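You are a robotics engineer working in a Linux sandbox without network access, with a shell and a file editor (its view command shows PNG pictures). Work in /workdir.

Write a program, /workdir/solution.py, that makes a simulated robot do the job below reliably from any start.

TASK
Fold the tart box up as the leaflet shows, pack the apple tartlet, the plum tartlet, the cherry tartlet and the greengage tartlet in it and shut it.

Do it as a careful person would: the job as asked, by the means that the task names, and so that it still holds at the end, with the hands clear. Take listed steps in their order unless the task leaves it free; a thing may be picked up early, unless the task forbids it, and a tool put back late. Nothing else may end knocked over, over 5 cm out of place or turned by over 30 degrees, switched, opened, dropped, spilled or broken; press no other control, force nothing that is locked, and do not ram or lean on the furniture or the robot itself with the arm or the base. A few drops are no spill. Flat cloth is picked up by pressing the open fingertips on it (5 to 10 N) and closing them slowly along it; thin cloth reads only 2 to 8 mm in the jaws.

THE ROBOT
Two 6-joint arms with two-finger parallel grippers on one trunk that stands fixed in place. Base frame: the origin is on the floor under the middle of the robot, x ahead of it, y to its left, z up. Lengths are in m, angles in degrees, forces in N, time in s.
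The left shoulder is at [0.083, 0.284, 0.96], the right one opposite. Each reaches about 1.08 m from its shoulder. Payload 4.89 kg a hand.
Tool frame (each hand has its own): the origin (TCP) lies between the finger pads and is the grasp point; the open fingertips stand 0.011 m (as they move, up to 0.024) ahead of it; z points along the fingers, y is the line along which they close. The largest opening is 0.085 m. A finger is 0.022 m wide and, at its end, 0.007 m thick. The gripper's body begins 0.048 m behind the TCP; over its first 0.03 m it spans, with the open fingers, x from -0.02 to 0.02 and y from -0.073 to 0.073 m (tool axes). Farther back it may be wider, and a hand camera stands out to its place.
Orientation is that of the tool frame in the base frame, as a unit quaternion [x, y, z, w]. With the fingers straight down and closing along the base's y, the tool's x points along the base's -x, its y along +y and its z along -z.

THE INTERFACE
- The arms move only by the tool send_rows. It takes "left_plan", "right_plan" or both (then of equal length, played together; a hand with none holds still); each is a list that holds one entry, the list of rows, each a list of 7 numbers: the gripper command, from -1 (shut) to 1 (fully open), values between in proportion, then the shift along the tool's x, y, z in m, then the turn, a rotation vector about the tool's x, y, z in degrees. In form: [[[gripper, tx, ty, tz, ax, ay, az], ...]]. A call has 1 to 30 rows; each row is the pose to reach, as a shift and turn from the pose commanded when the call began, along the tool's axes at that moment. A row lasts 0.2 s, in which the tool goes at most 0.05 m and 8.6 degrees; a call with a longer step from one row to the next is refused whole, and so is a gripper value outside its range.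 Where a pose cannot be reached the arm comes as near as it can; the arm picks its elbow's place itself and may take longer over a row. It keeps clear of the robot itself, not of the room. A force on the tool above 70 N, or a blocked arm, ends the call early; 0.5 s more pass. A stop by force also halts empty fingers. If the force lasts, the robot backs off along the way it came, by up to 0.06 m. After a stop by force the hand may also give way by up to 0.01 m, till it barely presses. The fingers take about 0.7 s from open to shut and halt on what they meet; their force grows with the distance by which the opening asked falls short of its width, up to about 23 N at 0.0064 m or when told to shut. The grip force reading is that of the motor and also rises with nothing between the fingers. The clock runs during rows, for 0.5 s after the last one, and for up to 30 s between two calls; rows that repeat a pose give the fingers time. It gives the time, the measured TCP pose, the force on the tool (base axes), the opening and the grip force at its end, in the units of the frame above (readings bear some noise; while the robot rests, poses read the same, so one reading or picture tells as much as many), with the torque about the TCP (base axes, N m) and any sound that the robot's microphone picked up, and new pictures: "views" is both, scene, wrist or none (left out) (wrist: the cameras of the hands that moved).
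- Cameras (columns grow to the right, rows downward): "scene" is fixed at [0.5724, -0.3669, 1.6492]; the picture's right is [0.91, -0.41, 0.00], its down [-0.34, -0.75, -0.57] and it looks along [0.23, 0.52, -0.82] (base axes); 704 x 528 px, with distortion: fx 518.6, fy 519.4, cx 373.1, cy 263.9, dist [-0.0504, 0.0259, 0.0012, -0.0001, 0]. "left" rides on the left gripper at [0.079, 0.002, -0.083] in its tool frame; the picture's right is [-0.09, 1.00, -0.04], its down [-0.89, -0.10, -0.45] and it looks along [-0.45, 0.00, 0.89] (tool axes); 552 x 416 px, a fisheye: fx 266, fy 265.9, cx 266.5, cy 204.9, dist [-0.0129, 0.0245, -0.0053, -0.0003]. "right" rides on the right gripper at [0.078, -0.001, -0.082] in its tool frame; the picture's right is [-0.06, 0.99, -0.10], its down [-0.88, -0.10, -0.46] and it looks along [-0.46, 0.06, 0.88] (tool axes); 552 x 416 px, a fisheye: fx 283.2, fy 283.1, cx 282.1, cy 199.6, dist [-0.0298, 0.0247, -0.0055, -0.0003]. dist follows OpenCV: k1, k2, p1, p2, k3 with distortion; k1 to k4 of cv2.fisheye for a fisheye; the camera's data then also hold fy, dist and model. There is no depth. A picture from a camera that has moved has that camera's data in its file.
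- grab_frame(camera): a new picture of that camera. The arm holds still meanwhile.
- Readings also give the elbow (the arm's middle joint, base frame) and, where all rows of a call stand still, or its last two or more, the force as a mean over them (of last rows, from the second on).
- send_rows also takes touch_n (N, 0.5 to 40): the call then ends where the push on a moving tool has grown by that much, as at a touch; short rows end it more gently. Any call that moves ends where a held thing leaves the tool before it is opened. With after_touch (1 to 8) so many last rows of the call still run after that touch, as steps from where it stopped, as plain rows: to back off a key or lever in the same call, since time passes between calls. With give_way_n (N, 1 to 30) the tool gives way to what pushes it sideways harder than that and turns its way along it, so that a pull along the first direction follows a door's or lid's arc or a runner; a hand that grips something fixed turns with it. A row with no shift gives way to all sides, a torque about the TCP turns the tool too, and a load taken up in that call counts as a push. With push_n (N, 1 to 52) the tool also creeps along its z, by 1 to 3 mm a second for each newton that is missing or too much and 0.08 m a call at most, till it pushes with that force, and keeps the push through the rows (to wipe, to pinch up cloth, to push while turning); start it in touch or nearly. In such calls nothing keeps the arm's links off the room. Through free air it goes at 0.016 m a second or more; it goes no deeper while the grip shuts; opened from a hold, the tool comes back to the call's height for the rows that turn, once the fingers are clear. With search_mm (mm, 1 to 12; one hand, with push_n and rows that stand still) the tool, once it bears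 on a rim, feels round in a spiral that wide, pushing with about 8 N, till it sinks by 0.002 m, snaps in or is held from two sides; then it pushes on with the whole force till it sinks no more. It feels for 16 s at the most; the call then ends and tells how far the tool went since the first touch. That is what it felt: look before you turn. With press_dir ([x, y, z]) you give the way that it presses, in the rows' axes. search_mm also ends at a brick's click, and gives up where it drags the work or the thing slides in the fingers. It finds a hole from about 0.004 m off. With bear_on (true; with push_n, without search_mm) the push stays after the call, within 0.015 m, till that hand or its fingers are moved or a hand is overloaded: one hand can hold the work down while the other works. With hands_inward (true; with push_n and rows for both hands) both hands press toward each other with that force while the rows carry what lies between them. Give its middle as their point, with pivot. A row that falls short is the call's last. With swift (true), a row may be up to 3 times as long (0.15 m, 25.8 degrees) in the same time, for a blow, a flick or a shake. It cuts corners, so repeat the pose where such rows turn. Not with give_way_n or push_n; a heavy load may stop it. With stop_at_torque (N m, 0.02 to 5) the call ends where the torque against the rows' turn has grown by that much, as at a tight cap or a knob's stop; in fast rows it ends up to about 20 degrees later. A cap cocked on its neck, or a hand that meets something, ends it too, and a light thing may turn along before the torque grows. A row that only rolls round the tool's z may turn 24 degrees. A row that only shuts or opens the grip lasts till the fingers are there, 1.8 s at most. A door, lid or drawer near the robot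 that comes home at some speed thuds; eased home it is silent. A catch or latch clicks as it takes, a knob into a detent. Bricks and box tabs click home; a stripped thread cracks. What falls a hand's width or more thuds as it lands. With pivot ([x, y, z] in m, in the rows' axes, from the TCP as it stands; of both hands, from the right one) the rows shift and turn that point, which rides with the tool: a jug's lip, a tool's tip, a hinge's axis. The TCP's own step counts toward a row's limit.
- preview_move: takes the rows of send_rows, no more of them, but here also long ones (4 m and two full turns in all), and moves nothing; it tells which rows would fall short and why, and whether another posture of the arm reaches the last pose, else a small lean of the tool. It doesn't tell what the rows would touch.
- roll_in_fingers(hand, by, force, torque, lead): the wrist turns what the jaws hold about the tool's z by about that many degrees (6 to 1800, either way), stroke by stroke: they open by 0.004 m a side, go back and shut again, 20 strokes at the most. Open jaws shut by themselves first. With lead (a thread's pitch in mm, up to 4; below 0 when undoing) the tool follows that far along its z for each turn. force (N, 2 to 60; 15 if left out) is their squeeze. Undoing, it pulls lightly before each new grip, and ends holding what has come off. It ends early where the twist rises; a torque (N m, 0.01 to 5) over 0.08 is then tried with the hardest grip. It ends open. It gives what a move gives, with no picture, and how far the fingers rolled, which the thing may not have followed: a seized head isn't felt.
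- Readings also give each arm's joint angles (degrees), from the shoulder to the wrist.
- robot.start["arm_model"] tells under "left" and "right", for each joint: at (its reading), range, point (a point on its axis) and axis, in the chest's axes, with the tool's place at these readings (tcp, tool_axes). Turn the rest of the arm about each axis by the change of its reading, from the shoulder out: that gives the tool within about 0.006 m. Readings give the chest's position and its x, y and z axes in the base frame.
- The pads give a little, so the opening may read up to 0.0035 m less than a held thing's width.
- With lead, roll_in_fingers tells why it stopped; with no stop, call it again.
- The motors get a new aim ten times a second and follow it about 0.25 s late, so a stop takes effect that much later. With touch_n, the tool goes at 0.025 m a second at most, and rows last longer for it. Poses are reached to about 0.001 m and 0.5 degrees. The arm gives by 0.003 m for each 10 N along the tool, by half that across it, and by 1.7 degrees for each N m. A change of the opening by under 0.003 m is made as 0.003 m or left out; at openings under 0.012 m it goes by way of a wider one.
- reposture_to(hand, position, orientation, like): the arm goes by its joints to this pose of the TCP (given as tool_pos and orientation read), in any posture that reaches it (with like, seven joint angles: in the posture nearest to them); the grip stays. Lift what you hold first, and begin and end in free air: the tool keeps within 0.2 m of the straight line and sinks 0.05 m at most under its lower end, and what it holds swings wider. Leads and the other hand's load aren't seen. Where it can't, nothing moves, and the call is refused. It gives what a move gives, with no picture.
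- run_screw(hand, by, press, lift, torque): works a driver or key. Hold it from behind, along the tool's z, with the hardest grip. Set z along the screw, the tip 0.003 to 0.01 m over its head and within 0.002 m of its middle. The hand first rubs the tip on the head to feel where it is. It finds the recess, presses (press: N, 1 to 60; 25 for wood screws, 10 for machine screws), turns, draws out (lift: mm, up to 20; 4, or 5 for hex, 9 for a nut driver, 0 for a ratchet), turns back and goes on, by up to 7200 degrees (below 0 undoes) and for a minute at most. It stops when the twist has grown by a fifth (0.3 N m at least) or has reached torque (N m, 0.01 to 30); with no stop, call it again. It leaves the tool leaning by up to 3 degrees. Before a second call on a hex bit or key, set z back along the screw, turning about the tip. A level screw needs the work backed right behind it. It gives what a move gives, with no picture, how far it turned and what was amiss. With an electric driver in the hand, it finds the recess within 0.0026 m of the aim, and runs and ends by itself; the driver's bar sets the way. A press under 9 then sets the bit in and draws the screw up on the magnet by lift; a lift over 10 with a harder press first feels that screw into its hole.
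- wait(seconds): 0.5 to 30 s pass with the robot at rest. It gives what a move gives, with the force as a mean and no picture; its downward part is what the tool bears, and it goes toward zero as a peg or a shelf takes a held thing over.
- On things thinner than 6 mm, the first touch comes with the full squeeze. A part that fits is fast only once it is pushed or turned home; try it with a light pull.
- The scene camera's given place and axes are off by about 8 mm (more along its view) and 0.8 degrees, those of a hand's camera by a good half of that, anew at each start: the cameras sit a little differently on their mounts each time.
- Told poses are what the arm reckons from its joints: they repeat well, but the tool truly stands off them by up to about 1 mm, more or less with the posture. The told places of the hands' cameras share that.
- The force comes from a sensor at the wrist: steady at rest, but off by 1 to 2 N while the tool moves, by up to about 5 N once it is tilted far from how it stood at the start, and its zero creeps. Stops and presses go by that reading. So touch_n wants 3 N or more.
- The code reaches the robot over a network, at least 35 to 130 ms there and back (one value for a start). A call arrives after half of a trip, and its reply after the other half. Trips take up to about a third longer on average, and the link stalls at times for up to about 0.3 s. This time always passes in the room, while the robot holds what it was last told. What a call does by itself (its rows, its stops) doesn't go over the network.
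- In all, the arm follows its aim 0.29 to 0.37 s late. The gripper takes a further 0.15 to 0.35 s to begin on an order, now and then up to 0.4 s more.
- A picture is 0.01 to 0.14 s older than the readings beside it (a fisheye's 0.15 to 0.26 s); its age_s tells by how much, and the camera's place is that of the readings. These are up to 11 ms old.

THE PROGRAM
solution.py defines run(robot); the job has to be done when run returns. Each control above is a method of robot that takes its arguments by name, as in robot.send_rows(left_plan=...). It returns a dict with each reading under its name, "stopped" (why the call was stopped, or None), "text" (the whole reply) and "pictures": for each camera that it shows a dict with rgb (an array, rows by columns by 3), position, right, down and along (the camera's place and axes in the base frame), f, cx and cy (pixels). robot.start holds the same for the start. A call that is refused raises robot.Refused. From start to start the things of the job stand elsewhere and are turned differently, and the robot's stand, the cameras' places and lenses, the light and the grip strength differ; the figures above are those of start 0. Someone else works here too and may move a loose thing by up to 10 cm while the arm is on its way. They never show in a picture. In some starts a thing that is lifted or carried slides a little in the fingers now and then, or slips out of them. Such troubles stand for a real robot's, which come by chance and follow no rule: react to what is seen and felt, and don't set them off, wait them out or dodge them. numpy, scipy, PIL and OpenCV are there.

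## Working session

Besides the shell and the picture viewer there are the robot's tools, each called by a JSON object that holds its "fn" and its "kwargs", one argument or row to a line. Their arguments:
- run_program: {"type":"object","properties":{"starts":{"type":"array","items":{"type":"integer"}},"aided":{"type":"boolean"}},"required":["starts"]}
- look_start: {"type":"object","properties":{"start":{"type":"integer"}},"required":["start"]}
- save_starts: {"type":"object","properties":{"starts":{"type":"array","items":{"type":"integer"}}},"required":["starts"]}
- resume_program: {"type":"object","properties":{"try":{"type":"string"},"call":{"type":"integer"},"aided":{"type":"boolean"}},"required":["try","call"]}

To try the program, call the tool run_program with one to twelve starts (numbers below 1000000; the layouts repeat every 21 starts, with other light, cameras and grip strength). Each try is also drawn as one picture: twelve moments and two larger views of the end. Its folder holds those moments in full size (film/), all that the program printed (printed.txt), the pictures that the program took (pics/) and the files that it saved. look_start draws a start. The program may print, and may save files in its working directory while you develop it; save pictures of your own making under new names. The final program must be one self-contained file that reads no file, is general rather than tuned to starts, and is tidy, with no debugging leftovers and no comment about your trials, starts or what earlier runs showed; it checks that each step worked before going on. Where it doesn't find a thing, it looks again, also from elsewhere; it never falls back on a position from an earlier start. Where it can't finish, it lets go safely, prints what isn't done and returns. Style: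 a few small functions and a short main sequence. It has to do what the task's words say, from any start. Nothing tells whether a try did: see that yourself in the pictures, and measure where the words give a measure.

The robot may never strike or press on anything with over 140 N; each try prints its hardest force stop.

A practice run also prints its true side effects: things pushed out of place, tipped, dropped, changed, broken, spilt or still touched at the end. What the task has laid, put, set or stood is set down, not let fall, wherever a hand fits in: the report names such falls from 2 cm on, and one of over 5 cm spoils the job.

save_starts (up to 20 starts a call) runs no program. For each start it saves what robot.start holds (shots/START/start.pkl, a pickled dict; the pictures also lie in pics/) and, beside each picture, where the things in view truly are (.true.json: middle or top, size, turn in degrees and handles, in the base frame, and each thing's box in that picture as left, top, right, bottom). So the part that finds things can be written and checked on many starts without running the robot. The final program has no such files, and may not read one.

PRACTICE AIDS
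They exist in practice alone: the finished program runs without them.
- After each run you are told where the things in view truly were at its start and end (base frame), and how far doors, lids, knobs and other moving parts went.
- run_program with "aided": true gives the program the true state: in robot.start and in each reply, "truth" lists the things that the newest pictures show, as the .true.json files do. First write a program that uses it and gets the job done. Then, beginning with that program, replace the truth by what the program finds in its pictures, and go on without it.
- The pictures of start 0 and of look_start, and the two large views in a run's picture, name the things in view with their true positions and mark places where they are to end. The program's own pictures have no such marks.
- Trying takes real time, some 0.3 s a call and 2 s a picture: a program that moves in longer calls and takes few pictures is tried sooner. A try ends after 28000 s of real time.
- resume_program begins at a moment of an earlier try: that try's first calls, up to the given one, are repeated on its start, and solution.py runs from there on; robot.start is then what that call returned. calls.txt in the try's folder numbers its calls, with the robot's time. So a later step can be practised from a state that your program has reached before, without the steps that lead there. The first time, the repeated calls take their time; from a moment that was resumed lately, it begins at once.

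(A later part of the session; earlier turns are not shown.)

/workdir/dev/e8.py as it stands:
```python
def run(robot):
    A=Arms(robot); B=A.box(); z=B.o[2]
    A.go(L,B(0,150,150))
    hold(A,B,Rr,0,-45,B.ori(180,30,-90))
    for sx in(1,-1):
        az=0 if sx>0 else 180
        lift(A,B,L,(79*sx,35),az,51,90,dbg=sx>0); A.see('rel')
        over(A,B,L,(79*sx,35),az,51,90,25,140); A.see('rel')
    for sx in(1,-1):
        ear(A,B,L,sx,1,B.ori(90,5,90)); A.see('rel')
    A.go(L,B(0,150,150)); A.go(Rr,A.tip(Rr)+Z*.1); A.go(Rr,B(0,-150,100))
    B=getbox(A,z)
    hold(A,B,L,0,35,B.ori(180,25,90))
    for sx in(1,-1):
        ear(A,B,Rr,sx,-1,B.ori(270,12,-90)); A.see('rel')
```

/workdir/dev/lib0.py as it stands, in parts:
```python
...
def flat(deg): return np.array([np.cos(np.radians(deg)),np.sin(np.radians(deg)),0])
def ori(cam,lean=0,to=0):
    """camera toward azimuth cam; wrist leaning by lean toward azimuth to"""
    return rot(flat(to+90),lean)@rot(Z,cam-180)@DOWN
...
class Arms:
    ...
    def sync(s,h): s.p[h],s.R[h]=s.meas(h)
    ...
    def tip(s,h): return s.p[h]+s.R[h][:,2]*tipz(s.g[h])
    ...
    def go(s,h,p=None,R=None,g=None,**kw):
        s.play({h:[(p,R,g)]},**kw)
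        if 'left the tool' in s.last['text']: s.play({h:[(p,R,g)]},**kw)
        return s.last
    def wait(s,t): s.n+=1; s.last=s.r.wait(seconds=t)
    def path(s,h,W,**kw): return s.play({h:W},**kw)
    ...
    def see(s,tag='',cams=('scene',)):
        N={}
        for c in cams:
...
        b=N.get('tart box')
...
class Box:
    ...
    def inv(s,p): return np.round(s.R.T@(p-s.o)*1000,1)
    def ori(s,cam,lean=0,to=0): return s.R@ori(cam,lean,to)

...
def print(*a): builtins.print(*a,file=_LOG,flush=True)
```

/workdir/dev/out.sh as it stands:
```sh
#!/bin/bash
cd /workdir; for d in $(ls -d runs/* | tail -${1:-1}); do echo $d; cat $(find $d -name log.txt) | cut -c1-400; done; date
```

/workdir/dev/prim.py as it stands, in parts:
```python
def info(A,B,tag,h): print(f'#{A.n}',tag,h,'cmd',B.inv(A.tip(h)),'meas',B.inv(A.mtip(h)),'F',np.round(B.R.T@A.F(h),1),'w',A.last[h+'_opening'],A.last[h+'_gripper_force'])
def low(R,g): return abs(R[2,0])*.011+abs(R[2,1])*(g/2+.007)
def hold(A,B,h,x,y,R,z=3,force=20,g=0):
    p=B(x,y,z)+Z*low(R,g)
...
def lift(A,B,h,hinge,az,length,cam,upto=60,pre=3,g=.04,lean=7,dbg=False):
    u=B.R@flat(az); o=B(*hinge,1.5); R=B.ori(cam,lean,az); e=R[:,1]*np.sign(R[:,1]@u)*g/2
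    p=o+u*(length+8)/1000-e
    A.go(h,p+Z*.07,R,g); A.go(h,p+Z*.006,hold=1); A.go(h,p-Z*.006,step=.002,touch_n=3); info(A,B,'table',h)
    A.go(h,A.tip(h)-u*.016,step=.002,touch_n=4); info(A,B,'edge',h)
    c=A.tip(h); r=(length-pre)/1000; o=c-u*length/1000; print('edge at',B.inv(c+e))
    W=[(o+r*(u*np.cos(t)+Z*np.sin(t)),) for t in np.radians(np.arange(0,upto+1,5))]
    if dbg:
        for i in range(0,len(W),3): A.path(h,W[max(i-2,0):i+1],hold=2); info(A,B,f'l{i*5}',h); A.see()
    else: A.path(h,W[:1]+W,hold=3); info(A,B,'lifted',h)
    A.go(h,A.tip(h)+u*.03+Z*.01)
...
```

```bash
/workdir/dev/out.sh
```

```text
runs/013_start20
#5 hold right cmd [  0.1 -45.2   4.3] meas [  0.1 -45.2   4.3] F [-3.8 -1.4 20.3] w 0.0 51.5
#8 table left cmd [118.8  35.5   3.1] meas [118.8  35.5   3.1] F [0.4 0.9 1.3] w 0.0408 0.3
#9 edge left cmd [109.1  35.3   3.4] meas [109.1  35.3   3.4] F [ 3.7 -0.4 -0.9] w 0.0408 1.8
edge at [128.9  35.3   1. ]
#10 l0 left cmd [106.1  35.3   3.4] meas [108.8  35.3   3.2] F [7.5 1.3 0. ] w 0.0412 4.0
#11  BOX ([0.731, 0.065, 0.738], -4.0, 0) {}
#12 l15 left cmd [104.4  35.3  15.8] meas [106.9  35.5  15.1] F [ 8.6  1.2 -2.7] w 0.0412 4.1
#13  BOX ([0.731, 0.065, 0.738], -4.0, 0) {'right side': 13.9}
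#14 l30 left cmd [99.6 35.3 27.4] meas [99.5 35.3 26.6] F [ 0.6  0.1 -0.1] w 0.0408 0.0
#15  BOX ([0.731, 0.065, 0.738], -4.0, 0) {'right side': 7.2}
#16 l45 left cmd [92.  35.3 37.3] meas [92.1 35.1 36.9] F [-0.2 -0.2 -0.4] w 0.0408 0.1
#17  BOX ([0.731, 0.065, 0.738], -4.0, 0) {'right side': 7.2}
#18 l60 left cmd [82.1 35.3 45. ] meas [81.9 35.1 44.6] F [ 0.4  0.7 -0.6] w 0.0408 0.0
#19  BOX ([0.731, 0.065, 0.738], -4.0, 0) {'right side': 7.2}
#21 rel BOX ([0.731, 0.065, 0.738], -4.0, 0) {'right side': 7.2}
#25 over left cmd [54.  35.  30.3] meas [54.1 35.1 30.2] F [ 0.4  0.5 -0.2] w 0.0 46.7
#26 held BOX ([0.731, 0.065, 0.738], -4.0, 0) {'right side': 7.2}
#28 rel BOX ([0.731, 0.065, 0.738], -4.0, 0) {'right side': 7.2}
#31 table left cmd [-118.8   34.8    3.5] meas [-118.8   34.8    3.5] F [-0.1  0.5  0.4] w 0.04 0.0
#32 edge left cmd [-109.7   34.4    3.2] meas [-109.7   34.4    3.2] F [-2.3 -0.8  0.1] w 0.04 1.3
edge at [-129.6   34.4    0.8]
#33 lifted left cmd [-82.7  34.4  44.8] meas [-82.5  34.   45.4] F [-0.5  0.3  0. ] w 0.04 0.1
#35 rel BOX ([0.732, 0.065, 0.738], -4.0, 0) {'right side': 7.2}
#39 over left cmd [-54.   35.   30.3] meas [-54.1  35.6  31.1] F [-0.2  0.7 -0.6] w 0.0 56.7
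#40 held BOX ([0.733, 0.065, 0.738], -4.0, 0) {'right side': 7.2}
#42 rel BOX ([0.733, 0.065, 0.738], -4.0, 0) {'right side': 7.2}
#46 ear left cmd [44.5 55.  14. ] meas [43.9 54.6 15.2] F [-0.4  0.4 -0.1] w 0.0 56.8
#47 held BOX ([0.733, 0.065, 0.738], -4.0, 0) {'right side': 7.2}
#49 rel BOX ([0.733, 0.065, 0.738], -4.0, 0) {'right side': 7.2}
#53 ear left cmd [-44.5  55.   14. ] meas [-44.2  55.   14.7] F [ 0.3  0.2 -0.3] w 0.0 56.3
#54 held BOX ([0.733, 0.065, 0.738], -4.0, 0) {'right side': 7.2}
#56 rel BOX ([0.733, 0.065, 0.738], -4.0, 0) {'right side': 7.2}
#60  BOX ([0.733, 0.065, 0.739], -4.0, 0) {}
#64 hold left cmd [ 0.6 34.9  3.5] meas [ 0.6 34.9  3.5] F [-6.5  0.6 20. ] w 0.0 56.8
#68 ear right cmd [ 44.6 -54.9  14. ] meas [ 43.6 -55.    5.6] F [ 0.  -1.8  4. ] w 0.0 60.9
#69 held BOX ([0.733, 0.065, 0.738], -4.0, 0) {'right side': 5.9}
#71 rel BOX ([0.733, 0.065, 0.738], -4.0, 0) {'right side': 5.9}
#75 ear right cmd [-44.6 -54.9  14. ] meas [-43.7 -55.4   5.6] F [ 1.3 -1.5  4.8] w 0.0 60.9
#76 held BOX ([0.733, 0.065, 0.738], -4.0, 0) {'right side': 5.9}
#78 rel BOX ([0.733, 0.065, 0.738], -4.0, 0) {'right side': 5.9}
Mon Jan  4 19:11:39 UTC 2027
```

```bash
cd /workdir; python3 - <<'E'
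s=open('/workdir/dev/prim.py').read()
a=s.index('def lift'); b=s.index('def ear')
s=s[:a]+'''def free(A,h,dz=.06):
    A.go(h,A.tip(h)+Z*dz,hold=2); A.sync(h)
def lift(A,B,h,hinge,az,length,cam,upto=50,pre=6,dbg=False):
    u=B.R@flat(az); o=B(*hinge,0); R=B.ori(cam)
    p=o+u*(length+15)/1000
    A.go(h,p+Z*.07,R,0); A.go(h,p+Z*.006,hold=1); A.go(h,p-Z*.006,step=.002,touch_n=3); info(A,B,'table',h)
    A.go(h,A.tip(h)-u*.016,step=.002,touch_n=4); info(A,B,'edge',h)
    c=A.tip(h); r=(length-pre)/1000; o=c-u*length/1000; print('edge at',B.inv(c-u*.007))
    W=[(o+r*(u*np.cos(t)+Z*np.sin(t)),) for t in np.radians(np.arange(0,upto+1,5))]
    A.path(h,W[:1]*2+W,hold=3); info(A,B,'lifted',h)
    if dbg: A.see()
    A.go(h,A.tip(h)+u*.03+Z*.01)
def over(A,B,h,hinge,az,length,cam,a0,a1,wait=5):
    u=B.R@flat(az); o=B(*hinge,1.5)
    def at(a):
        t=np.radians(a)
        if a<=90: x,z=length*np.cos(t)+1.5*np.sin(t)-4*np.clip((70-a)/30,0,1),max(length*np.sin(t)-8,2)
        else: x,z=(length-8)*np.cos(t)+1.5*np.sin(t),(length-8)*np.sin(t)-1.5*np.cos(t)
        return o+(u*(x+7)+Z*z)/1000,B.ori(cam,10*np.clip((90-a)/40,0,1),az)
    s,R=at(a0); s=s+u*((length+14)/1000-(s-o)@u)
    A.go(h,s+Z*.04,R,0); A.go(h,s)
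    A.path(h,[at(a) for a in np.linspace(a0,a1,int((a1-a0)/8)+2)],step=.008,hold=2); A.wait(wait); info(A,B,'over',h); A.see('held',(h,))
    A.path(h,[at(a) for a in np.linspace(a1,a1*.55,5)]+[(at(a1*.55)[0]+Z*.05,)])
'''+s[b:]
s=s.replace('force=20','force=28')
open('/workdir/dev/prim.py','w').write(s)
s=open('/workdir/dev/e8.py').read()
s=s.replace("A.go(Rr,A.tip(Rr)+Z*.1)","free(A,Rr,.1)").replace("90,25,140","90,15,140")
open('/workdir/dev/e8.py','w').write(s)
E
cat dev/lib0.py dev/prim.py dev/e8.py > solution.py
```

```text
(no output)
```

{"fn": "run_program", "kwargs": {
  "starts": [20],
  "aided": true
}}

```text
start 20: the program ran to its end; ended at 135 s after 70 calls; force stops 0; side effects: tart box is still touched; picture: runs/014_start20/film.png
truly, at the start (base frame, m): tart box middle [0.731, 0.065, 0.738], turned -4.0 degrees; apple tartlet middle [0.937, -0.122, 0.759], turned -64.0 degrees; tart box inside top [0.731, 0.067, 0.74], turned -4.0 degrees; plum tartlet middle [0.986, -0.196, 0.759], turned -150.0 degrees; cherry tartlet middle [0.833, -0.217, 0.759], turned 175.0 degrees; greengage tartlet middle [0.887, -0.286, 0.759], turned -118.0 degrees; tart box left back ear middle [0.634, 0.181, 0.738], turned to 0.0 degrees (shut 90.0, open 0.0); tart box left side middle [0.627, 0.072, 0.738], turned to -0.0 degrees (shut 90.0, open 0.0); tart box left lid wing middle [0.651, 0.289, 0.738], turned to 0.0 degrees (shut 90.0, open 0.0); tart box left front ear middle [0.619, -0.038, 0.738], turned to -0.0 degrees (shut 90.0, open 0.0); tart box back wall middle [0.738, 0.175, 0.738], turned to -0.0 degrees (shut 90.0, open 0.0); tart box lid middle [0.745, 0.279, 0.738], turned to 0.0 degrees (shut 90.0, open 0.0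); tart box front wall middle [0.724, -0.044, 0.738], turned to -0.0 degrees (shut 90.0, open 0.0); pastry board middle [0.908, -0.204, 0.743], turned 130.0 degrees; tart box inner wall middle [0.72, -0.102, 0.738], turned to 0.0 degrees (shut 90.0, open 0.0); tart box wall top middle [0.722, -0.073, 0.738], turned to -0.0 degrees (shut 90.0, open 0.0)
truly, at the end (base frame, m): tart box middle [0.733, 0.066, 0.738], turned -4.0 degrees; apple tartlet middle [0.937, -0.122, 0.759], turned -64.0 degrees; tart box inside top [0.733, 0.067, 0.74], turned -4.0 degrees; plum tartlet middle [0.986, -0.196, 0.759], turned -150.0 degrees; cherry tartlet middle [0.833, -0.217, 0.759], turned 175.0 degrees; greengage tartlet middle [0.887, -0.286, 0.759], turned -118.0 degrees; tart box back wall middle [0.741, 0.175, 0.738], turned to 0.0 degrees (shut 90.0, open 0.0); tart box right back ear middle [0.795, 0.146, 0.769], turned to 82.7 degrees (shut 90.0, open 0.0); tart box right side middle [0.817, 0.06, 0.764], turned to 79.1 degrees (shut 90.0, open 0.0); tart box front wall middle [0.726, -0.044, 0.739], turned to -0.0 degrees (shut 90.0, open 0.0); tart box left side middle [0.629, 0.073, 0.739], turned to 0.0 degrees (shut 90.0, open 0.0); tart box wall top middle [0.724, -0.073, 0.739], turned to -0.0 degrees (shut 90.0, open 0.0); tart box left front ear middle [0.621, -0.037, 0.739], turned to -0.0 degrees (shut 90.0, open 0.0); tart box left back ear middle [0.636, 0.182, 0.738], turned to 0.0 degrees (shut 90.0, open 0.0); tart box inner wall middle [0.722, -0.101, 0.739], turned to -0.0 degrees (shut 90.0, open 0.0); tart box right front ear middle [0.782, -0.023, 0.769], turned to 82.5 degrees (shut 90.0, open 0.0)
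truly, parts that move: tart box left back ear turns from 90 (shut) to 0 (open) degrees: 0 at the start, 0 to 0 on the way, 0 at the end; tart box left side turns from 90 (shut) to 0 (open) degrees: -0 at the start, -0 to -0 on the way, 0 at the end; tart box left lid wing turns from 90 (shut) to 0 (open) degrees: 0 at the start, 0 to 0 on the way, 0 at the end; tart box left front ear turns from 90 (shut) to 0 (open) degrees: -0 at the start, -0 to -0 on the way, -0 at the end; tart box back wall turns from 90 (shut) to 0 (open) degrees: -0 at the start, -0 to -0 on the way, 0 at the end; tart box lid turns from 90 (shut) to 0 (open) degrees: 0 at the start, 0 to 0 on the way, -0 at the end; tart box front wall turns from 90 (shut) to 0 (open) degrees: -0 at the start, -0 to -0 on the way, -0 at the end; tart box inner wall turns from 90 (shut) to 0 (open) degrees: 0 at the start, 0 to 0 on the way, -0 at the end
```

```bash
/workdir/dev/out.sh; cd /workdir; cat > dev/last.py <<'E'
import sys,glob,cv2,numpy as np
d=sorted(glob.glob('/workdir/runs/*'))[-1] if len(sys.argv)<3 or sys.argv[2]=='-' else glob.glob('/workdir/runs/'+sys.argv[2]+'*')[0]
f=sorted(glob.glob(d+'/pics/*.png')); f=eval('f['+sys.argv[1]+']') if ':' in sys.argv[1] else [f[int(i)] for i in sys.argv[1].split(',')]
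o=[]
for p in f:
    im=cv2.resize(cv2.imread(p),(600,450)); cv2.putText(im,p.split('/')[-1][:-4],(5,20),0,.7,(0,255,255),2); o.append(im)
n=min(3,len(o))
while len(o)%n:o.append(o[0]*0)
cv2.imwrite('/workdir/pics/a.png',np.vstack([np.hstack(o[i:i+n]) for i in range(0,len(o),n)]))
E
python3 dev/last.py -2:
```

```text
runs/014_start20
#5 hold right cmd [  0.1 -45.3   4.1] meas [  0.1 -45.3   4.1] F [-6.3 -2.  28.2] w 0.0 51.1
#8 table left cmd [144.9  35.3   0.1] meas [144.9  35.3   0.1] F [-0.4 -0.4  1.4] w 0.0 54.7
#9 edge left cmd [135.7  35.4  -0.1] meas [135.7  35.4  -0.1] F [ 1.1 -0.3  0.4] w 0.0 54.9
edge at [128.7  35.4  -0.1]
#10 lifted left cmd [113.6  35.4  34.4] meas [117.1  35.9  38.2] F [ 9.5 -0.3  4.6] w 0.0 55.1
#11  BOX ([0.731, 0.065, 0.738], -4.0, 0) {'right side': 48.9}
#13 rel BOX ([0.731, 0.065, 0.738], -4.0, 0) {'right side': 21.1}
#17 over left cmd [54.  35.  30.3] meas [54.6 35.7 29.7] F [5.2 1.2 2.7] w 0.0 54.7
#18 held BOX ([0.731, 0.065, 0.738], -4.0, 0) {'right back ear': -6.4, 'right front ear': -6.4, 'right side': 137.7}
#20 rel BOX ([0.731, 0.065, 0.738], -4.0, 0) {'right back ear': -0.7, 'right front ear': -0.7, 'right side': 80.3}
#23 table left cmd [-145.4   35.2    0.5] meas [-145.4   35.2    0.5] F [-0.5 -0.6  1.5] w 0.0 54.9
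#24 edge left cmd [-143.    35.     0.5] meas [-143.    35.     0.5] F [0.7 0.4 0.5] w 0.0 55.6
edge at [-136.    35.     0.5]
#25 lifted left cmd [-121.   35.   35.] meas [-121.    34.9   34.5] F [-0.4  0.2 -0.2] w 0.0 54.7
#27 rel BOX ([0.731, 0.065, 0.738], -4.0, 0) {'right back ear': -0.7, 'right front ear': -0.7, 'right side': 80.3}
#31 over left cmd [-54.   35.   30.3] meas [-53.6  34.9  30. ] F [-0.1  0.3  0. ] w 0.0 55.5
#32 held BOX ([0.732, 0.066, 0.738], -4.0, 0) {'right back ear': -0.7, 'right front ear': -0.7, 'right side': 80.3}
#34 rel BOX ([0.732, 0.066, 0.738], -4.0, 0) {'right back ear': -0.7, 'right front ear': -0.7, 'right side': 80.3}
#38 ear left cmd [44.5 55.  14. ] meas [44.1 55.2 13.9] F [-0.8  0.8 -0.2] w 0.0 55.3
#39 held BOX ([0.732, 0.066, 0.738], -4.0, 0) {'right back ear': 141.6, 'right front ear': -0.7, 'right side': 78.0}
#41 rel BOX ([0.732, 0.066, 0.738], -4.0, 0) {'right back ear': 82.7, 'right front ear': -0.7, 'right side': 77.9}
#45 ear left cmd [-44.5  55.   14. ] meas [-44.4  54.9  14.3] F [ 0.3  0.5 -0.6] w 0.0 55.3
#46 held BOX ([0.732, 0.066, 0.738], -4.0, 0) {'right back ear': 82.7, 'right front ear': -0.7, 'right side': 77.9}
#48 rel BOX ([0.732, 0.066, 0.738], -4.0, 0) {'right back ear': 82.7, 'right front ear': -0.7, 'right side': 77.9}
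#52  BOX ([0.732, 0.066, 0.739], -4.0, 0) {'right back ear': 82.7, 'right front ear': -0.7, 'right side': 77.9}
#56 hold left cmd [-0.5 34.3  3.3] meas [-0.5 34.3  3.3] F [-7.8 -0.2 29. ] w 0.0 55.5
#60 ear right cmd [ 44.6 -54.9  14. ] meas [ 44.8 -55.6  13.4] F [ 0.5 -0.5  0.1] w 0.0 51.2
#61 held BOX ([0.733, 0.066, 0.738], -4.0, 0) {'right back ear': 82.7, 'right front ear': 141.3, 'right side': 79.4}
#63 rel BOX ([0.733, 0.066, 0.738], -4.0, 0) {'right back ear': 82.7, 'right front ear': 82.5, 'right side': 79.1}
#67 ear right cmd [-44.6 -54.9  14. ] meas [-44.2 -55.4  13.4] F [ 1.3  0.2 -0.4] w 0.0 51.7
#68 held BOX ([0.733, 0.066, 0.738], -4.0, 0) {'right back ear': 82.7, 'right front ear': 82.5, 'right side': 79.1}
#70 rel BOX ([0.733, 0.066, 0.738], -4.0, 0) {'right back ear': 82.7, 'right front ear': 82.5, 'right side': 79.1}
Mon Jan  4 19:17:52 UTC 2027
```

View /workdir/pics/a.png

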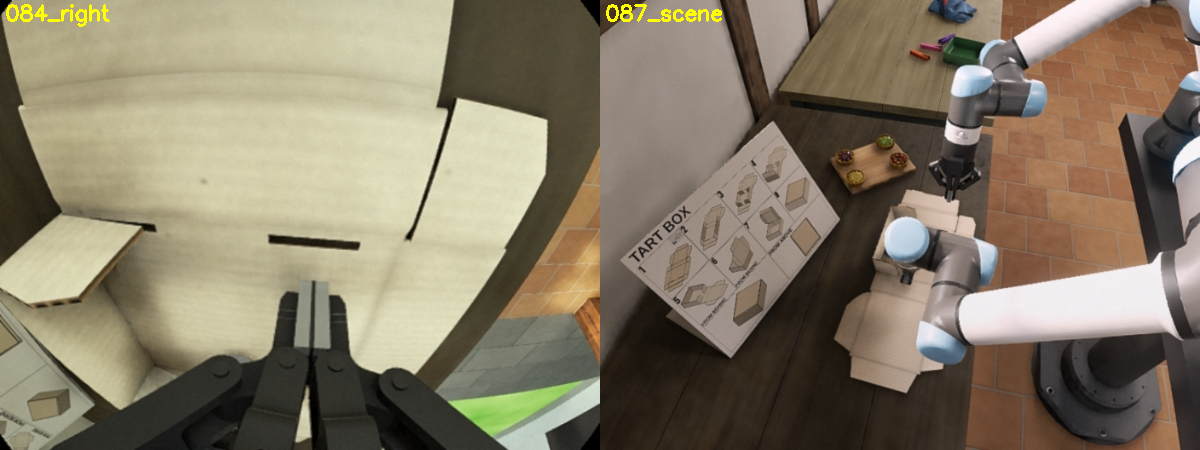

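```bash
cd /workdir; ls; ls dev runs; cat dev/lib0.py
```

```text
dev
pics
runs
shots
solution.py
start0
dev:
cam.py
e1.py
e2.py
e3.py
e4.py
e5.py
e6.py
e7.py
e8.py
e9.py
last.py
lib0.py
out.sh
prim.py
util.py

runs:
003_start4
004_start20
005_start20
006_start20
007_start20
008_start20
009_start20
010_start17
010_start20
011_start20
012_start20
013_start20
014_start20
import numpy as np, cv2, pickle, re
from scipy.spatial.transform import Rotation as Rot
np.set_printoptions(precision=4,suppress=True,linewidth=200)
DOWN=np.diag([-1.,1,-1])
X,Y,Z=np.eye(3)
L,Rr='left','right'
def rot(axis,deg):
    a=np.asarray(axis,float); return Rot.from_rotvec(a/np.linalg.norm(a)*np.radians(deg)).as_matrix()
def flat(deg): return np.array([np.cos(np.radians(deg)),np.sin(np.radians(deg)),0])
def ori(cam,lean=0,to=0):
    """camera toward azimuth cam; wrist leaning by lean toward azimuth to"""
    return rot(flat(to+90),lean)@rot(Z,cam-180)@DOWN
def tipz(w): return .024-.055*(1-np.sqrt(1-((w/2-.006)/.056)**2))
class Arms:
    def __init__(s,robot):
        s.r=robot; s.n=0; s.last=robot.start; s.p={}; s.R={}; s.g={}; s.T={}
        for h in(L,Rr):
            s.sync(h); s.g[h]=s.last[h+'_opening']
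            if s.g[h]<.002: s.g[h]=0
        s.truth()
    def truth(s):
        s.new={t['name'].replace('tart box ',''):t for t in s.last.get('truth',[])} if not isinstance(s.last.get('truth'),dict) else {t['name'].replace('tart box ',''):t for t in s.last['truth']['things']}
        s.T.update(s.new)
    def meas(s,h): return np.array(s.last[h+'_tool_pos']),Rot.from_quat(s.last[h+'_orientation']).as_matrix()
    def sync(s,h): s.p[h],s.R[h]=s.meas(h)
    def F(s,h): return np.array(s.last[h+'_wrist_force'])
    def tip(s,h): return s.p[h]+s.R[h][:,2]*tipz(s.g[h])
    def mtip(s,h):
        p,R=s.meas(h); return p+R[:,2]*tipz(s.g[h])
    def play(s,plans,step=.045,hold=0,**kw):
        """plans: hand -> list of (tip,R,g), equal lengths"""
        cur={h:(s.tip(h),s.R[h],s.g[h]) for h in plans}; out={h:[] for h in plans}
        for k in range(len(next(iter(plans.values())))):
            n=1; seg={}
            for h in plans:
                p0,R0,g0=cur[h]; w=tuple(plans[h][k])+(None,None); p,R,g=[c if v is None else v for v,c in zip(w[:3],cur[h])]
                p=np.array(p,float); rv=Rot.from_matrix(R0.T@R).as_rotvec(); seg[h]=(p0,R0,p,rv,g); cur[h]=(p,R,g)
                n=int(max(n,np.ceil((np.linalg.norm(p-p0)+abs(tipz(g)-tipz(g0)))/step-1e-6),np.ceil(np.degrees(np.linalg.norm(rv))/8)))
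            for h,(p0,R0,p,rv,g) in seg.items():
                for t in np.arange(1,n+1)/n:
                    R=R0@Rot.from_rotvec(rv*t).as_matrix(); out[h].append((p0+(p-p0)*t-R[:,2]*tipz(g),R,g))
        for h in out: out[h]+=[out[h][-1]]*hold
        N=len(out[h])
        for i in range(0,N,30):
            a={h+'_plan':[[[float(v) for v in(np.clip(g/.0425-1,-1,1),*(s.R[h].T@(p-s.p[h])),*Rot.from_matrix(s.R[h].T@R).as_rotvec(degrees=True))] for p,R,g in out[h][i:i+30]]] for h in out}
            k=dict(kw)
            if i+30<N: k.pop('views',None)
            s.last=s.r.send_rows(**a,**k); s.n+=1; s.truth()
            for h in out: s.p[h],s.R[h],s.g[h]=out[h][i:i+30][-1]
            extra=[l for l in s.last['text'].split('\n') if not re.match(r'(t:|left_|right_|chest|left joints allow|right joints allow)',l)]
            extra=[e[:170] for e in extra if 'as much as was asked' not in e]
            if extra: print('   >',extra)
            if 'passed its limit' in s.last['text']: raise RuntimeError('force stop')
            if s.last['stopped'] or 'short by' in s.last['text']:
                for h in out: s.sync(h)
                break
        return s.last
    def go(s,h,p=None,R=None,g=None,**kw):
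        s.play({h:[(p,R,g)]},**kw)
        if 'left the tool' in s.last['text']: s.play({h:[(p,R,g)]},**kw)
        return s.last
    def wait(s,t): s.n+=1; s.last=s.r.wait(seconds=t)
    def path(s,h,W,**kw): return s.play({h:W},**kw)
    def rep(s,tag,h=None):
        o=f"{tag} t={s.last['t']}"
        for k in([h] if h else (L,Rr)): o+=f" | {k} cmd {s.tip(k)} meas {s.mtip(k)} F {s.F(k)} w {s.last[k+'_opening']}"
        print(o)
    def see(s,tag='',cams=('scene',)):
        N={}
        for c in cams:
            s.n+=1; s.last={**s.last,**s.r.grab_frame(camera=c)}; s.truth(); N.update(s.new)
        b=N.get('tart box')
        print(f'#{s.n}',tag,'BOX',b and (b['centre'],b['yaw'],b['tilt']),{k:v['now'] for k,v in sorted(N.items()) if 'now' in v and abs(v['now'])>.5})
    def box(s):
        b=s.T['tart box']; P=[];Q=[]
        for n,q in {'right side':(.079,0),'left side':(-.079,0),'back wall':(0,.084),'front wall':(0,-.084),'lid':(0,.135),'lid flap':(0,.293),'inner wall':(0,-.142),'wall top':(0,-.135),'left lid wing':(-.0746,.2144),'right lid wing':(.0746,.2144)}.items():
            if n in s.new and abs(s.new[n]['pivot'][2]-b['centre'][2])<.0015: P.append(s.new[n]['pivot'][:2]);Q.append(q)
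        P=np.array(P+[b['centre'][:2]])@[1,1j];Q=np.array(Q+[(0,0)])@[1,1j]
        r=np.sum((P-P.mean())*np.conj(Q-Q.mean())); r/=abs(r); o=P.mean()-r*Q.mean()
        return Box(np.array([o.real,o.imag,b['centre'][2]-.0015]),np.degrees(np.angle(r)))
class Box:
    def __init__(s,o,yaw): s.o=o; s.yaw=yaw; s.R=rot(Z,yaw)
    def __call__(s,x,y,z): return s.o+s.R@np.array([x,y,z])/1000
    def inv(s,p): return np.round(s.R.T@(p-s.o)*1000,1)
    def ori(s,cam,lean=0,to=0): return s.R@ori(cam,lean,to)

import builtins
_LOG=open('log.txt','w')
def print(*a): builtins.print(*a,file=_LOG,flush=True)
```

```bash
cd /workdir; cat dev/prim.py; cat dev/e8.py; cat dev/cam.py dev/util.py dev/out.sh dev/last.py
```

```text
def info(A,B,tag,h): print(f'#{A.n}',tag,h,'cmd',B.inv(A.tip(h)),'meas',B.inv(A.mtip(h)),'F',np.round(B.R.T@A.F(h),1),'w',A.last[h+'_opening'],A.last[h+'_gripper_force'])
def low(R,g): return abs(R[2,0])*.011+abs(R[2,1])*(g/2+.007)
def hold(A,B,h,x,y,R,z=3,force=28,g=0):
    p=B(x,y,z)+Z*low(R,g)
    A.go(h,p+Z*.09,R,g); A.go(h,p+Z*.008); A.go(h,p-Z*.002,step=.005); A.go(h,hold=8,push_n=force,bear_on=True,press_dir=[float(v) for v in -R[2]]); A.sync(h); info(A,B,'hold',h)
def free(A,h,dz=.06):
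    A.go(h,A.tip(h)+Z*dz,hold=2); A.sync(h)
def lift(A,B,h,hinge,az,length,cam,upto=50,pre=6,dbg=False):
    u=B.R@flat(az); o=B(*hinge,0); R=B.ori(cam)
    p=o+u*(length+15)/1000
    A.go(h,p+Z*.07,R,0); A.go(h,p+Z*.006,hold=1); A.go(h,p-Z*.006,step=.002,touch_n=3); info(A,B,'table',h)
    A.go(h,A.tip(h)-u*.016,step=.002,touch_n=4); info(A,B,'edge',h)
    c=A.tip(h); r=(length-pre)/1000; o=c-u*length/1000; print('edge at',B.inv(c-u*.007))
    W=[(o+r*(u*np.cos(t)+Z*np.sin(t)),) for t in np.radians(np.arange(0,upto+1,5))]
    A.path(h,W[:1]*2+W,hold=3); info(A,B,'lifted',h)
    if dbg: A.see()
    A.go(h,A.tip(h)+u*.03+Z*.01)
def over(A,B,h,hinge,az,length,cam,a0,a1,wait=5):
    u=B.R@flat(az); o=B(*hinge,1.5)
    def at(a):
        t=np.radians(a)
        if a<=90: x,z=length*np.cos(t)+1.5*np.sin(t)-4*np.clip((70-a)/30,0,1),max(length*np.sin(t)-8,2)
        else: x,z=(length-8)*np.cos(t)+1.5*np.sin(t),(length-8)*np.sin(t)-1.5*np.cos(t)
        return o+(u*(x+7)+Z*z)/1000,B.ori(cam,10*np.clip((90-a)/40,0,1),az)
    s,R=at(a0); s=s+u*((length+14)/1000-(s-o)@u)
    A.go(h,s+Z*.04,R,0); A.go(h,s)
    A.path(h,[at(a) for a in np.linspace(a0,a1,int((a1-a0)/8)+2)],step=.008,hold=2); A.wait(wait); info(A,B,'over',h); A.see('held',(h,))
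    A.path(h,[at(a) for a in np.linspace(a1,a1*.55,5)]+[(at(a1*.55)[0]+Z*.05,)])
def ear(A,B,h,sx,sy,R,a1=145,z=14,r=42,wait=5):
    def at(a):
        t=np.radians(a); d=np.array([-sx*np.sin(t),sy*np.cos(t),0]); n=np.array([sx*np.cos(t),sy*np.sin(t),0])
        nb=B.R@n; off=11*abs(nb@R[:,0])+9*abs(nb@R[:,1])+1.5
        return B(*(np.array([sx*81,sy*80.7,z])+d*r+n*off))
    A.go(h,at(-15)+Z*.07,R,0); A.go(h,at(-15))
    A.path(h,[(at(a),) for a in np.linspace(-15,a1,14)],hold=2); A.wait(wait); info(A,B,'ear',h); A.see('held',(h,))
    A.path(h,[(at(a),) for a in np.linspace(a1,65,5)]+[(at(65)+Z*.07,)])
def getbox(A,z,cams=('scene',)):
    A.see('',cams); B=A.box(); B.o[2]=z; return B
def run(robot):
    A=Arms(robot); B=A.box(); z=B.o[2]
    A.go(L,B(0,150,150))
    hold(A,B,Rr,0,-45,B.ori(180,30,-90))
    for sx in(1,-1):
        az=0 if sx>0 else 180
        lift(A,B,L,(79*sx,35),az,51,90,dbg=sx>0); A.see('rel')
        over(A,B,L,(79*sx,35),az,51,90,15,140); A.see('rel')
    for sx in(1,-1):
        ear(A,B,L,sx,1,B.ori(90,5,90)); A.see('rel')
    A.go(L,B(0,150,150)); free(A,Rr,.1); A.go(Rr,B(0,-150,100))
    B=getbox(A,z)
    hold(A,B,L,0,35,B.ori(180,25,90))
    for sx in(1,-1):
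        ear(A,B,Rr,sx,-1,B.ori(270,12,-90)); A.see('rel')
import numpy as np, cv2
def cam_R(c): return np.array([c['right'],c['down'],c['along']],float)
def cam_K(c): return np.array([[c['f'],0,c['cx']],[0,c.get('fy',c['f']),c['cy']],[0,0,1.]])
def project(c,P):
    P=np.asarray(P,float); sh=P.shape[:-1]
    q=(P.reshape(-1,3)-np.asarray(c['position']))@cam_R(c).T
    d=np.asarray(c.get('dist',np.zeros(5)),float)
    if c.get('model')=='fisheye':
        r=np.hypot(q[:,0],q[:,1])+1e-12; t=np.arctan2(r,q[:,2])
        td=t*(1+d[0]*t**2+d[1]*t**4+d[2]*t**6+d[3]*t**8)
        x,y=q[:,0]*td/r,q[:,1]*td/r
    else:
        a,b=q[:,0]/q[:,2],q[:,1]/q[:,2]; r2=a*a+b*b
        k=1+d[0]*r2+d[1]*r2**2+d[4]*r2**3
        x=a*k+2*d[2]*a*b+d[3]*(r2+2*a*a); y=b*k+d[2]*(r2+2*b*b)+2*d[3]*a*b
    return np.stack([c['f']*x+c['cx'],c.get('fy',c['f'])*y+c['cy']],-1).reshape(*sh,2)
def rays(c,uv):
    uv=np.asarray(uv,float).reshape(-1,1,2); d=np.asarray(c['dist'],float)
    n=(cv2.fisheye.undistortPoints(uv,cam_K(c),d) if c['model']=='fisheye' else cv2.undistortPoints(uv,cam_K(c),d))[:,0]
    r=np.c_[n,np.ones(len(n))]@cam_R(c)
    return r/np.linalg.norm(r,axis=1,keepdims=True)
def on_plane(c,uv,z):
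    r=rays(c,uv); p=np.asarray(c['position'])
    return p+r*((z-p[2])/r[:,2])[:,None]
import json,numpy as np,cv2,sys
sys.path.insert(0,'/workdir/dev')
from cam import *
def load(path):
    c=json.load(open(path.replace('.png','.json')))
    c={k:(np.array(v) if isinstance(v,list) else v) for k,v in c.items()}
    c['rgb']=cv2.imread(path)[:,:,::-1].copy(); return c
def ortho(c,o,u,v,ur,vr,res):
    U,V=np.meshgrid(np.arange(*ur,res),np.arange(*vr,res))
    P=np.asarray(o)+U[...,None]*np.asarray(u)+V[...,None]*np.asarray(v)
    m=project(c,P).astype(np.float32)
    return cv2.remap(c['rgb'],m[...,0],m[...,1],cv2.INTER_CUBIC)
#!/bin/bash
cd /workdir; for d in $(ls -d runs/* | tail -${1:-1}); do echo $d; cat $(find $d -name log.txt) | cut -c1-400; done; date
import sys,glob,cv2,numpy as np
d=sorted(glob.glob('/workdir/runs/*'))[-1] if len(sys.argv)<3 or sys.argv[2]=='-' else glob.glob('/workdir/runs/'+sys.argv[2]+'*')[0]
f=sorted(glob.glob(d+'/pics/*.png')); f=eval('f['+sys.argv[1]+']') if ':' in sys.argv[1] else [f[int(i)] for i in sys.argv[1].split(',')]
o=[]
for p in f:
    im=cv2.resize(cv2.imread(p),(600,450)); cv2.putText(im,p.split('/')[-1][:-4],(5,20),0,.7,(0,255,255),2); o.append(im)
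n=min(3,len(o))
while len(o)%n:o.append(o[0]*0)
cv2.imwrite('/workdir/pics/a.png',np.vstack([np.hstack(o[i:i+n]) for i in range(0,len(o),n)]))
```

View /workdir/start0/pics/000_scene.png

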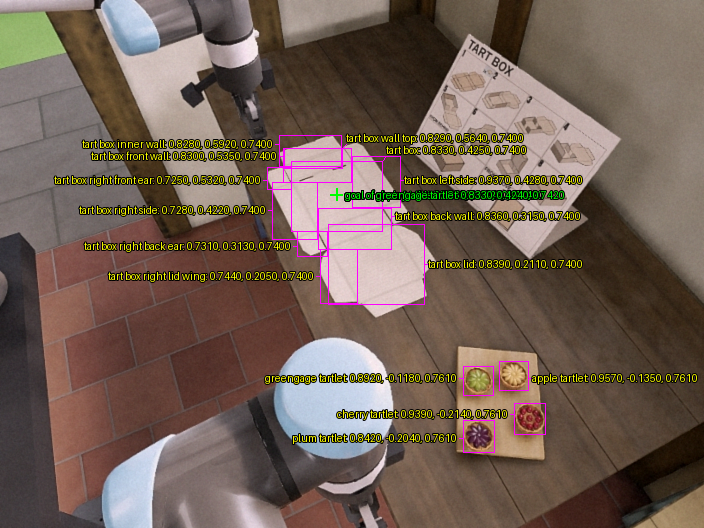

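```bash
cd /workdir; bash dev/out.sh 1; ls runs/014_start20 runs/014_start20/pics; cat runs/014_start20/calls.txt | cut -c1-120 | tail -80; ls shots/20 shots/20/pics
```

```text
runs/014_start20
#5 hold right cmd [  0.1 -45.3   4.1] meas [  0.1 -45.3   4.1] F [-6.3 -2.  28.2] w 0.0 51.1
#8 table left cmd [144.9  35.3   0.1] meas [144.9  35.3   0.1] F [-0.4 -0.4  1.4] w 0.0 54.7
#9 edge left cmd [135.7  35.4  -0.1] meas [135.7  35.4  -0.1] F [ 1.1 -0.3  0.4] w 0.0 54.9
edge at [128.7  35.4  -0.1]
#10 lifted left cmd [113.6  35.4  34.4] meas [117.1  35.9  38.2] F [ 9.5 -0.3  4.6] w 0.0 55.1
#11  BOX ([0.731, 0.065, 0.738], -4.0, 0) {'right side': 48.9}
#13 rel BOX ([0.731, 0.065, 0.738], -4.0, 0) {'right side': 21.1}
#17 over left cmd [54.  35.  30.3] meas [54.6 35.7 29.7] F [5.2 1.2 2.7] w 0.0 54.7
#18 held BOX ([0.731, 0.065, 0.738], -4.0, 0) {'right back ear': -6.4, 'right front ear': -6.4, 'right side': 137.7}
#20 rel BOX ([0.731, 0.065, 0.738], -4.0, 0) {'right back ear': -0.7, 'right front ear': -0.7, 'right side': 80.3}
#23 table left cmd [-145.4   35.2    0.5] meas [-145.4   35.2    0.5] F [-0.5 -0.6  1.5] w 0.0 54.9
#24 edge left cmd [-143.    35.     0.5] meas [-143.    35.     0.5] F [0.7 0.4 0.5] w 0.0 55.6
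edge at [-136.    35.     0.5]
#25 lifted left cmd [-121.   35.   35.] meas [-121.    34.9   34.5] F [-0.4  0.2 -0.2] w 0.0 54.7
#27 rel BOX ([0.731, 0.065, 0.738], -4.0, 0) {'right back ear': -0.7, 'right front ear': -0.7, 'right side': 80.3}
#31 over left cmd [-54.   35.   30.3] meas [-53.6  34.9  30. ] F [-0.1  0.3  0. ] w 0.0 55.5
#32 held BOX ([0.732, 0.066, 0.738], -4.0, 0) {'right back ear': -0.7, 'right front ear': -0.7, 'right side': 80.3}
#34 rel BOX ([0.732, 0.066, 0.738], -4.0, 0) {'right back ear': -0.7, 'right front ear': -0.7, 'right side': 80.3}
#38 ear left cmd [44.5 55.  14. ] meas [44.1 55.2 13.9] F [-0.8  0.8 -0.2] w 0.0 55.3
#39 held BOX ([0.732, 0.066, 0.738], -4.0, 0) {'right back ear': 141.6, 'right front ear': -0.7, 'right side': 78.0}
#41 rel BOX ([0.732, 0.066, 0.738], -4.0, 0) {'right back ear': 82.7, 'right front ear': -0.7, 'right side': 77.9}
#45 ear left cmd [-44.5  55.   14. ] meas [-44.4  54.9  14.3] F [ 0.3  0.5 -0.6] w 0.0 55.3
#46 held BOX ([0.732, 0.066, 0.738], -4.0, 0) {'right back ear': 82.7, 'right front ear': -0.7, 'right side': 77.9}
#48 rel BOX ([0.732, 0.066, 0.738], -4.0, 0) {'right back ear': 82.7, 'right front ear': -0.7, 'right side': 77.9}
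#52  BOX ([0.732, 0.066, 0.739], -4.0, 0) {'right back ear': 82.7, 'right front ear': -0.7, 'right side': 77.9}
#56 hold left cmd [-0.5 34.3  3.3] meas [-0.5 34.3  3.3] F [-7.8 -0.2 29. ] w 0.0 55.5
#60 ear right cmd [ 44.6 -54.9  14. ] meas [ 44.8 -55.6  13.4] F [ 0.5 -0.5  0.1] w 0.0 51.2
#61 held BOX ([0.733, 0.066, 0.738], -4.0, 0) {'right back ear': 82.7, 'right front ear': 141.3, 'right side': 79.4}
#63 rel BOX ([0.733, 0.066, 0.738], -4.0, 0) {'right back ear': 82.7, 'right front ear': 82.5, 'right side': 79.1}
#67 ear right cmd [-44.6 -54.9  14. ] meas [-44.2 -55.4  13.4] F [ 1.3  0.2 -0.4] w 0.0 51.7
#68 held BOX ([0.733, 0.066, 0.738], -4.0, 0) {'right back ear': 82.7, 'right front ear': 82.5, 'right side': 79.1}
#70 rel BOX ([0.733, 0.066, 0.738], -4.0, 0) {'right back ear': 82.7, 'right front ear': 82.5, 'right side': 79.1}
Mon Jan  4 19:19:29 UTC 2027
runs/014_start20:
calls.txt
film
film.png
log.txt
pics
printed.txt
solution.py

runs/014_start20/pics:
000_left.json
000_left.png
000_right.json
000_right.png
000_scene.json
000_scene.png
014_scene.json
014_scene.png
016_scene.json
016_scene.png
023_left.json
023_left.png
025_scene.json
025_scene.png
033_scene.json
033_scene.png
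040_left.json
040_left.png
042_scene.json
042_scene.png
049_left.json
049_left.png
051_scene.json
051_scene.png
058_left.json
058_left.png
060_scene.json
060_scene.png
064_scene.json
064_scene.png
076_right.json
076_right.png
078_scene.json
078_scene.png
084_right.json
084_right.png
087_scene.json
087_scene.png
1 1.9 s send_rows
2 4.7 s send_rows
3 5.8 s send_rows
4 6.9 s send_rows
5 9.3 s send_rows
6 13.3 s send_rows
7 14.6 s send_rows
8 16.2 s send_rows
9 18.2 s send_rows
10 22.1 s send_rows
11 22.1 s grab_frame
12 23.0 s send_rows
13 23.1 s grab_frame
14 24.2 s send_rows
15 25.2 s send_rows
16 29.9 s send_rows
17 35.4 s wait
18 35.5 s grab_frame
19 37.5 s send_rows
20 37.6 s grab_frame
21 39.6 s send_rows
22 40.9 s send_rows
23 41.9 s send_rows
24 43.2 s send_rows
25 47.0 s send_rows
26 47.9 s send_rows
27 47.9 s grab_frame
28 49.0 s send_rows
29 49.9 s send_rows
30 54.6 s send_rows
31 60.1 s wait
32 60.2 s grab_frame
33 62.3 s send_rows
34 62.3 s grab_frame
35 64.0 s send_rows
36 65.0 s send_rows
37 68.9 s send_rows
38 74.5 s wait
39 74.5 s grab_frame
40 76.6 s send_rows
41 76.6 s grab_frame
42 78.1 s send_rows
43 79.2 s send_rows
44 83.0 s send_rows
45 88.6 s wait
46 88.7 s grab_frame
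47 90.7 s send_rows
48 90.8 s grab_frame
49 92.1 s send_rows
50 93.8 s send_rows
51 95.1 s send_rows
52 95.1 s grab_frame
53 98.2 s send_rows
54 100.2 s send_rows
55 101.2 s send_rows
56 103.7 s send_rows
57 107.7 s send_rows
58 108.8 s send_rows
59 112.6 s send_rows
60 118.2 s wait
61 118.2 s grab_frame
62 120.3 s send_rows
63 120.3 s grab_frame
64 121.8 s send_rows
65 122.9 s send_rows
66 126.8 s send_rows
67 132.3 s wait
68 132.4 s grab_frame
69 134.4 s send_rows
70 134.5 s grab_frame
shots/20:
pics
start.pkl

shots/20/pics:
000_left.json
000_left.png
000_left.true.json
000_right.json
000_right.png
000_right.true.json
000_scene.json
000_scene.png
000_scene.true.json
```

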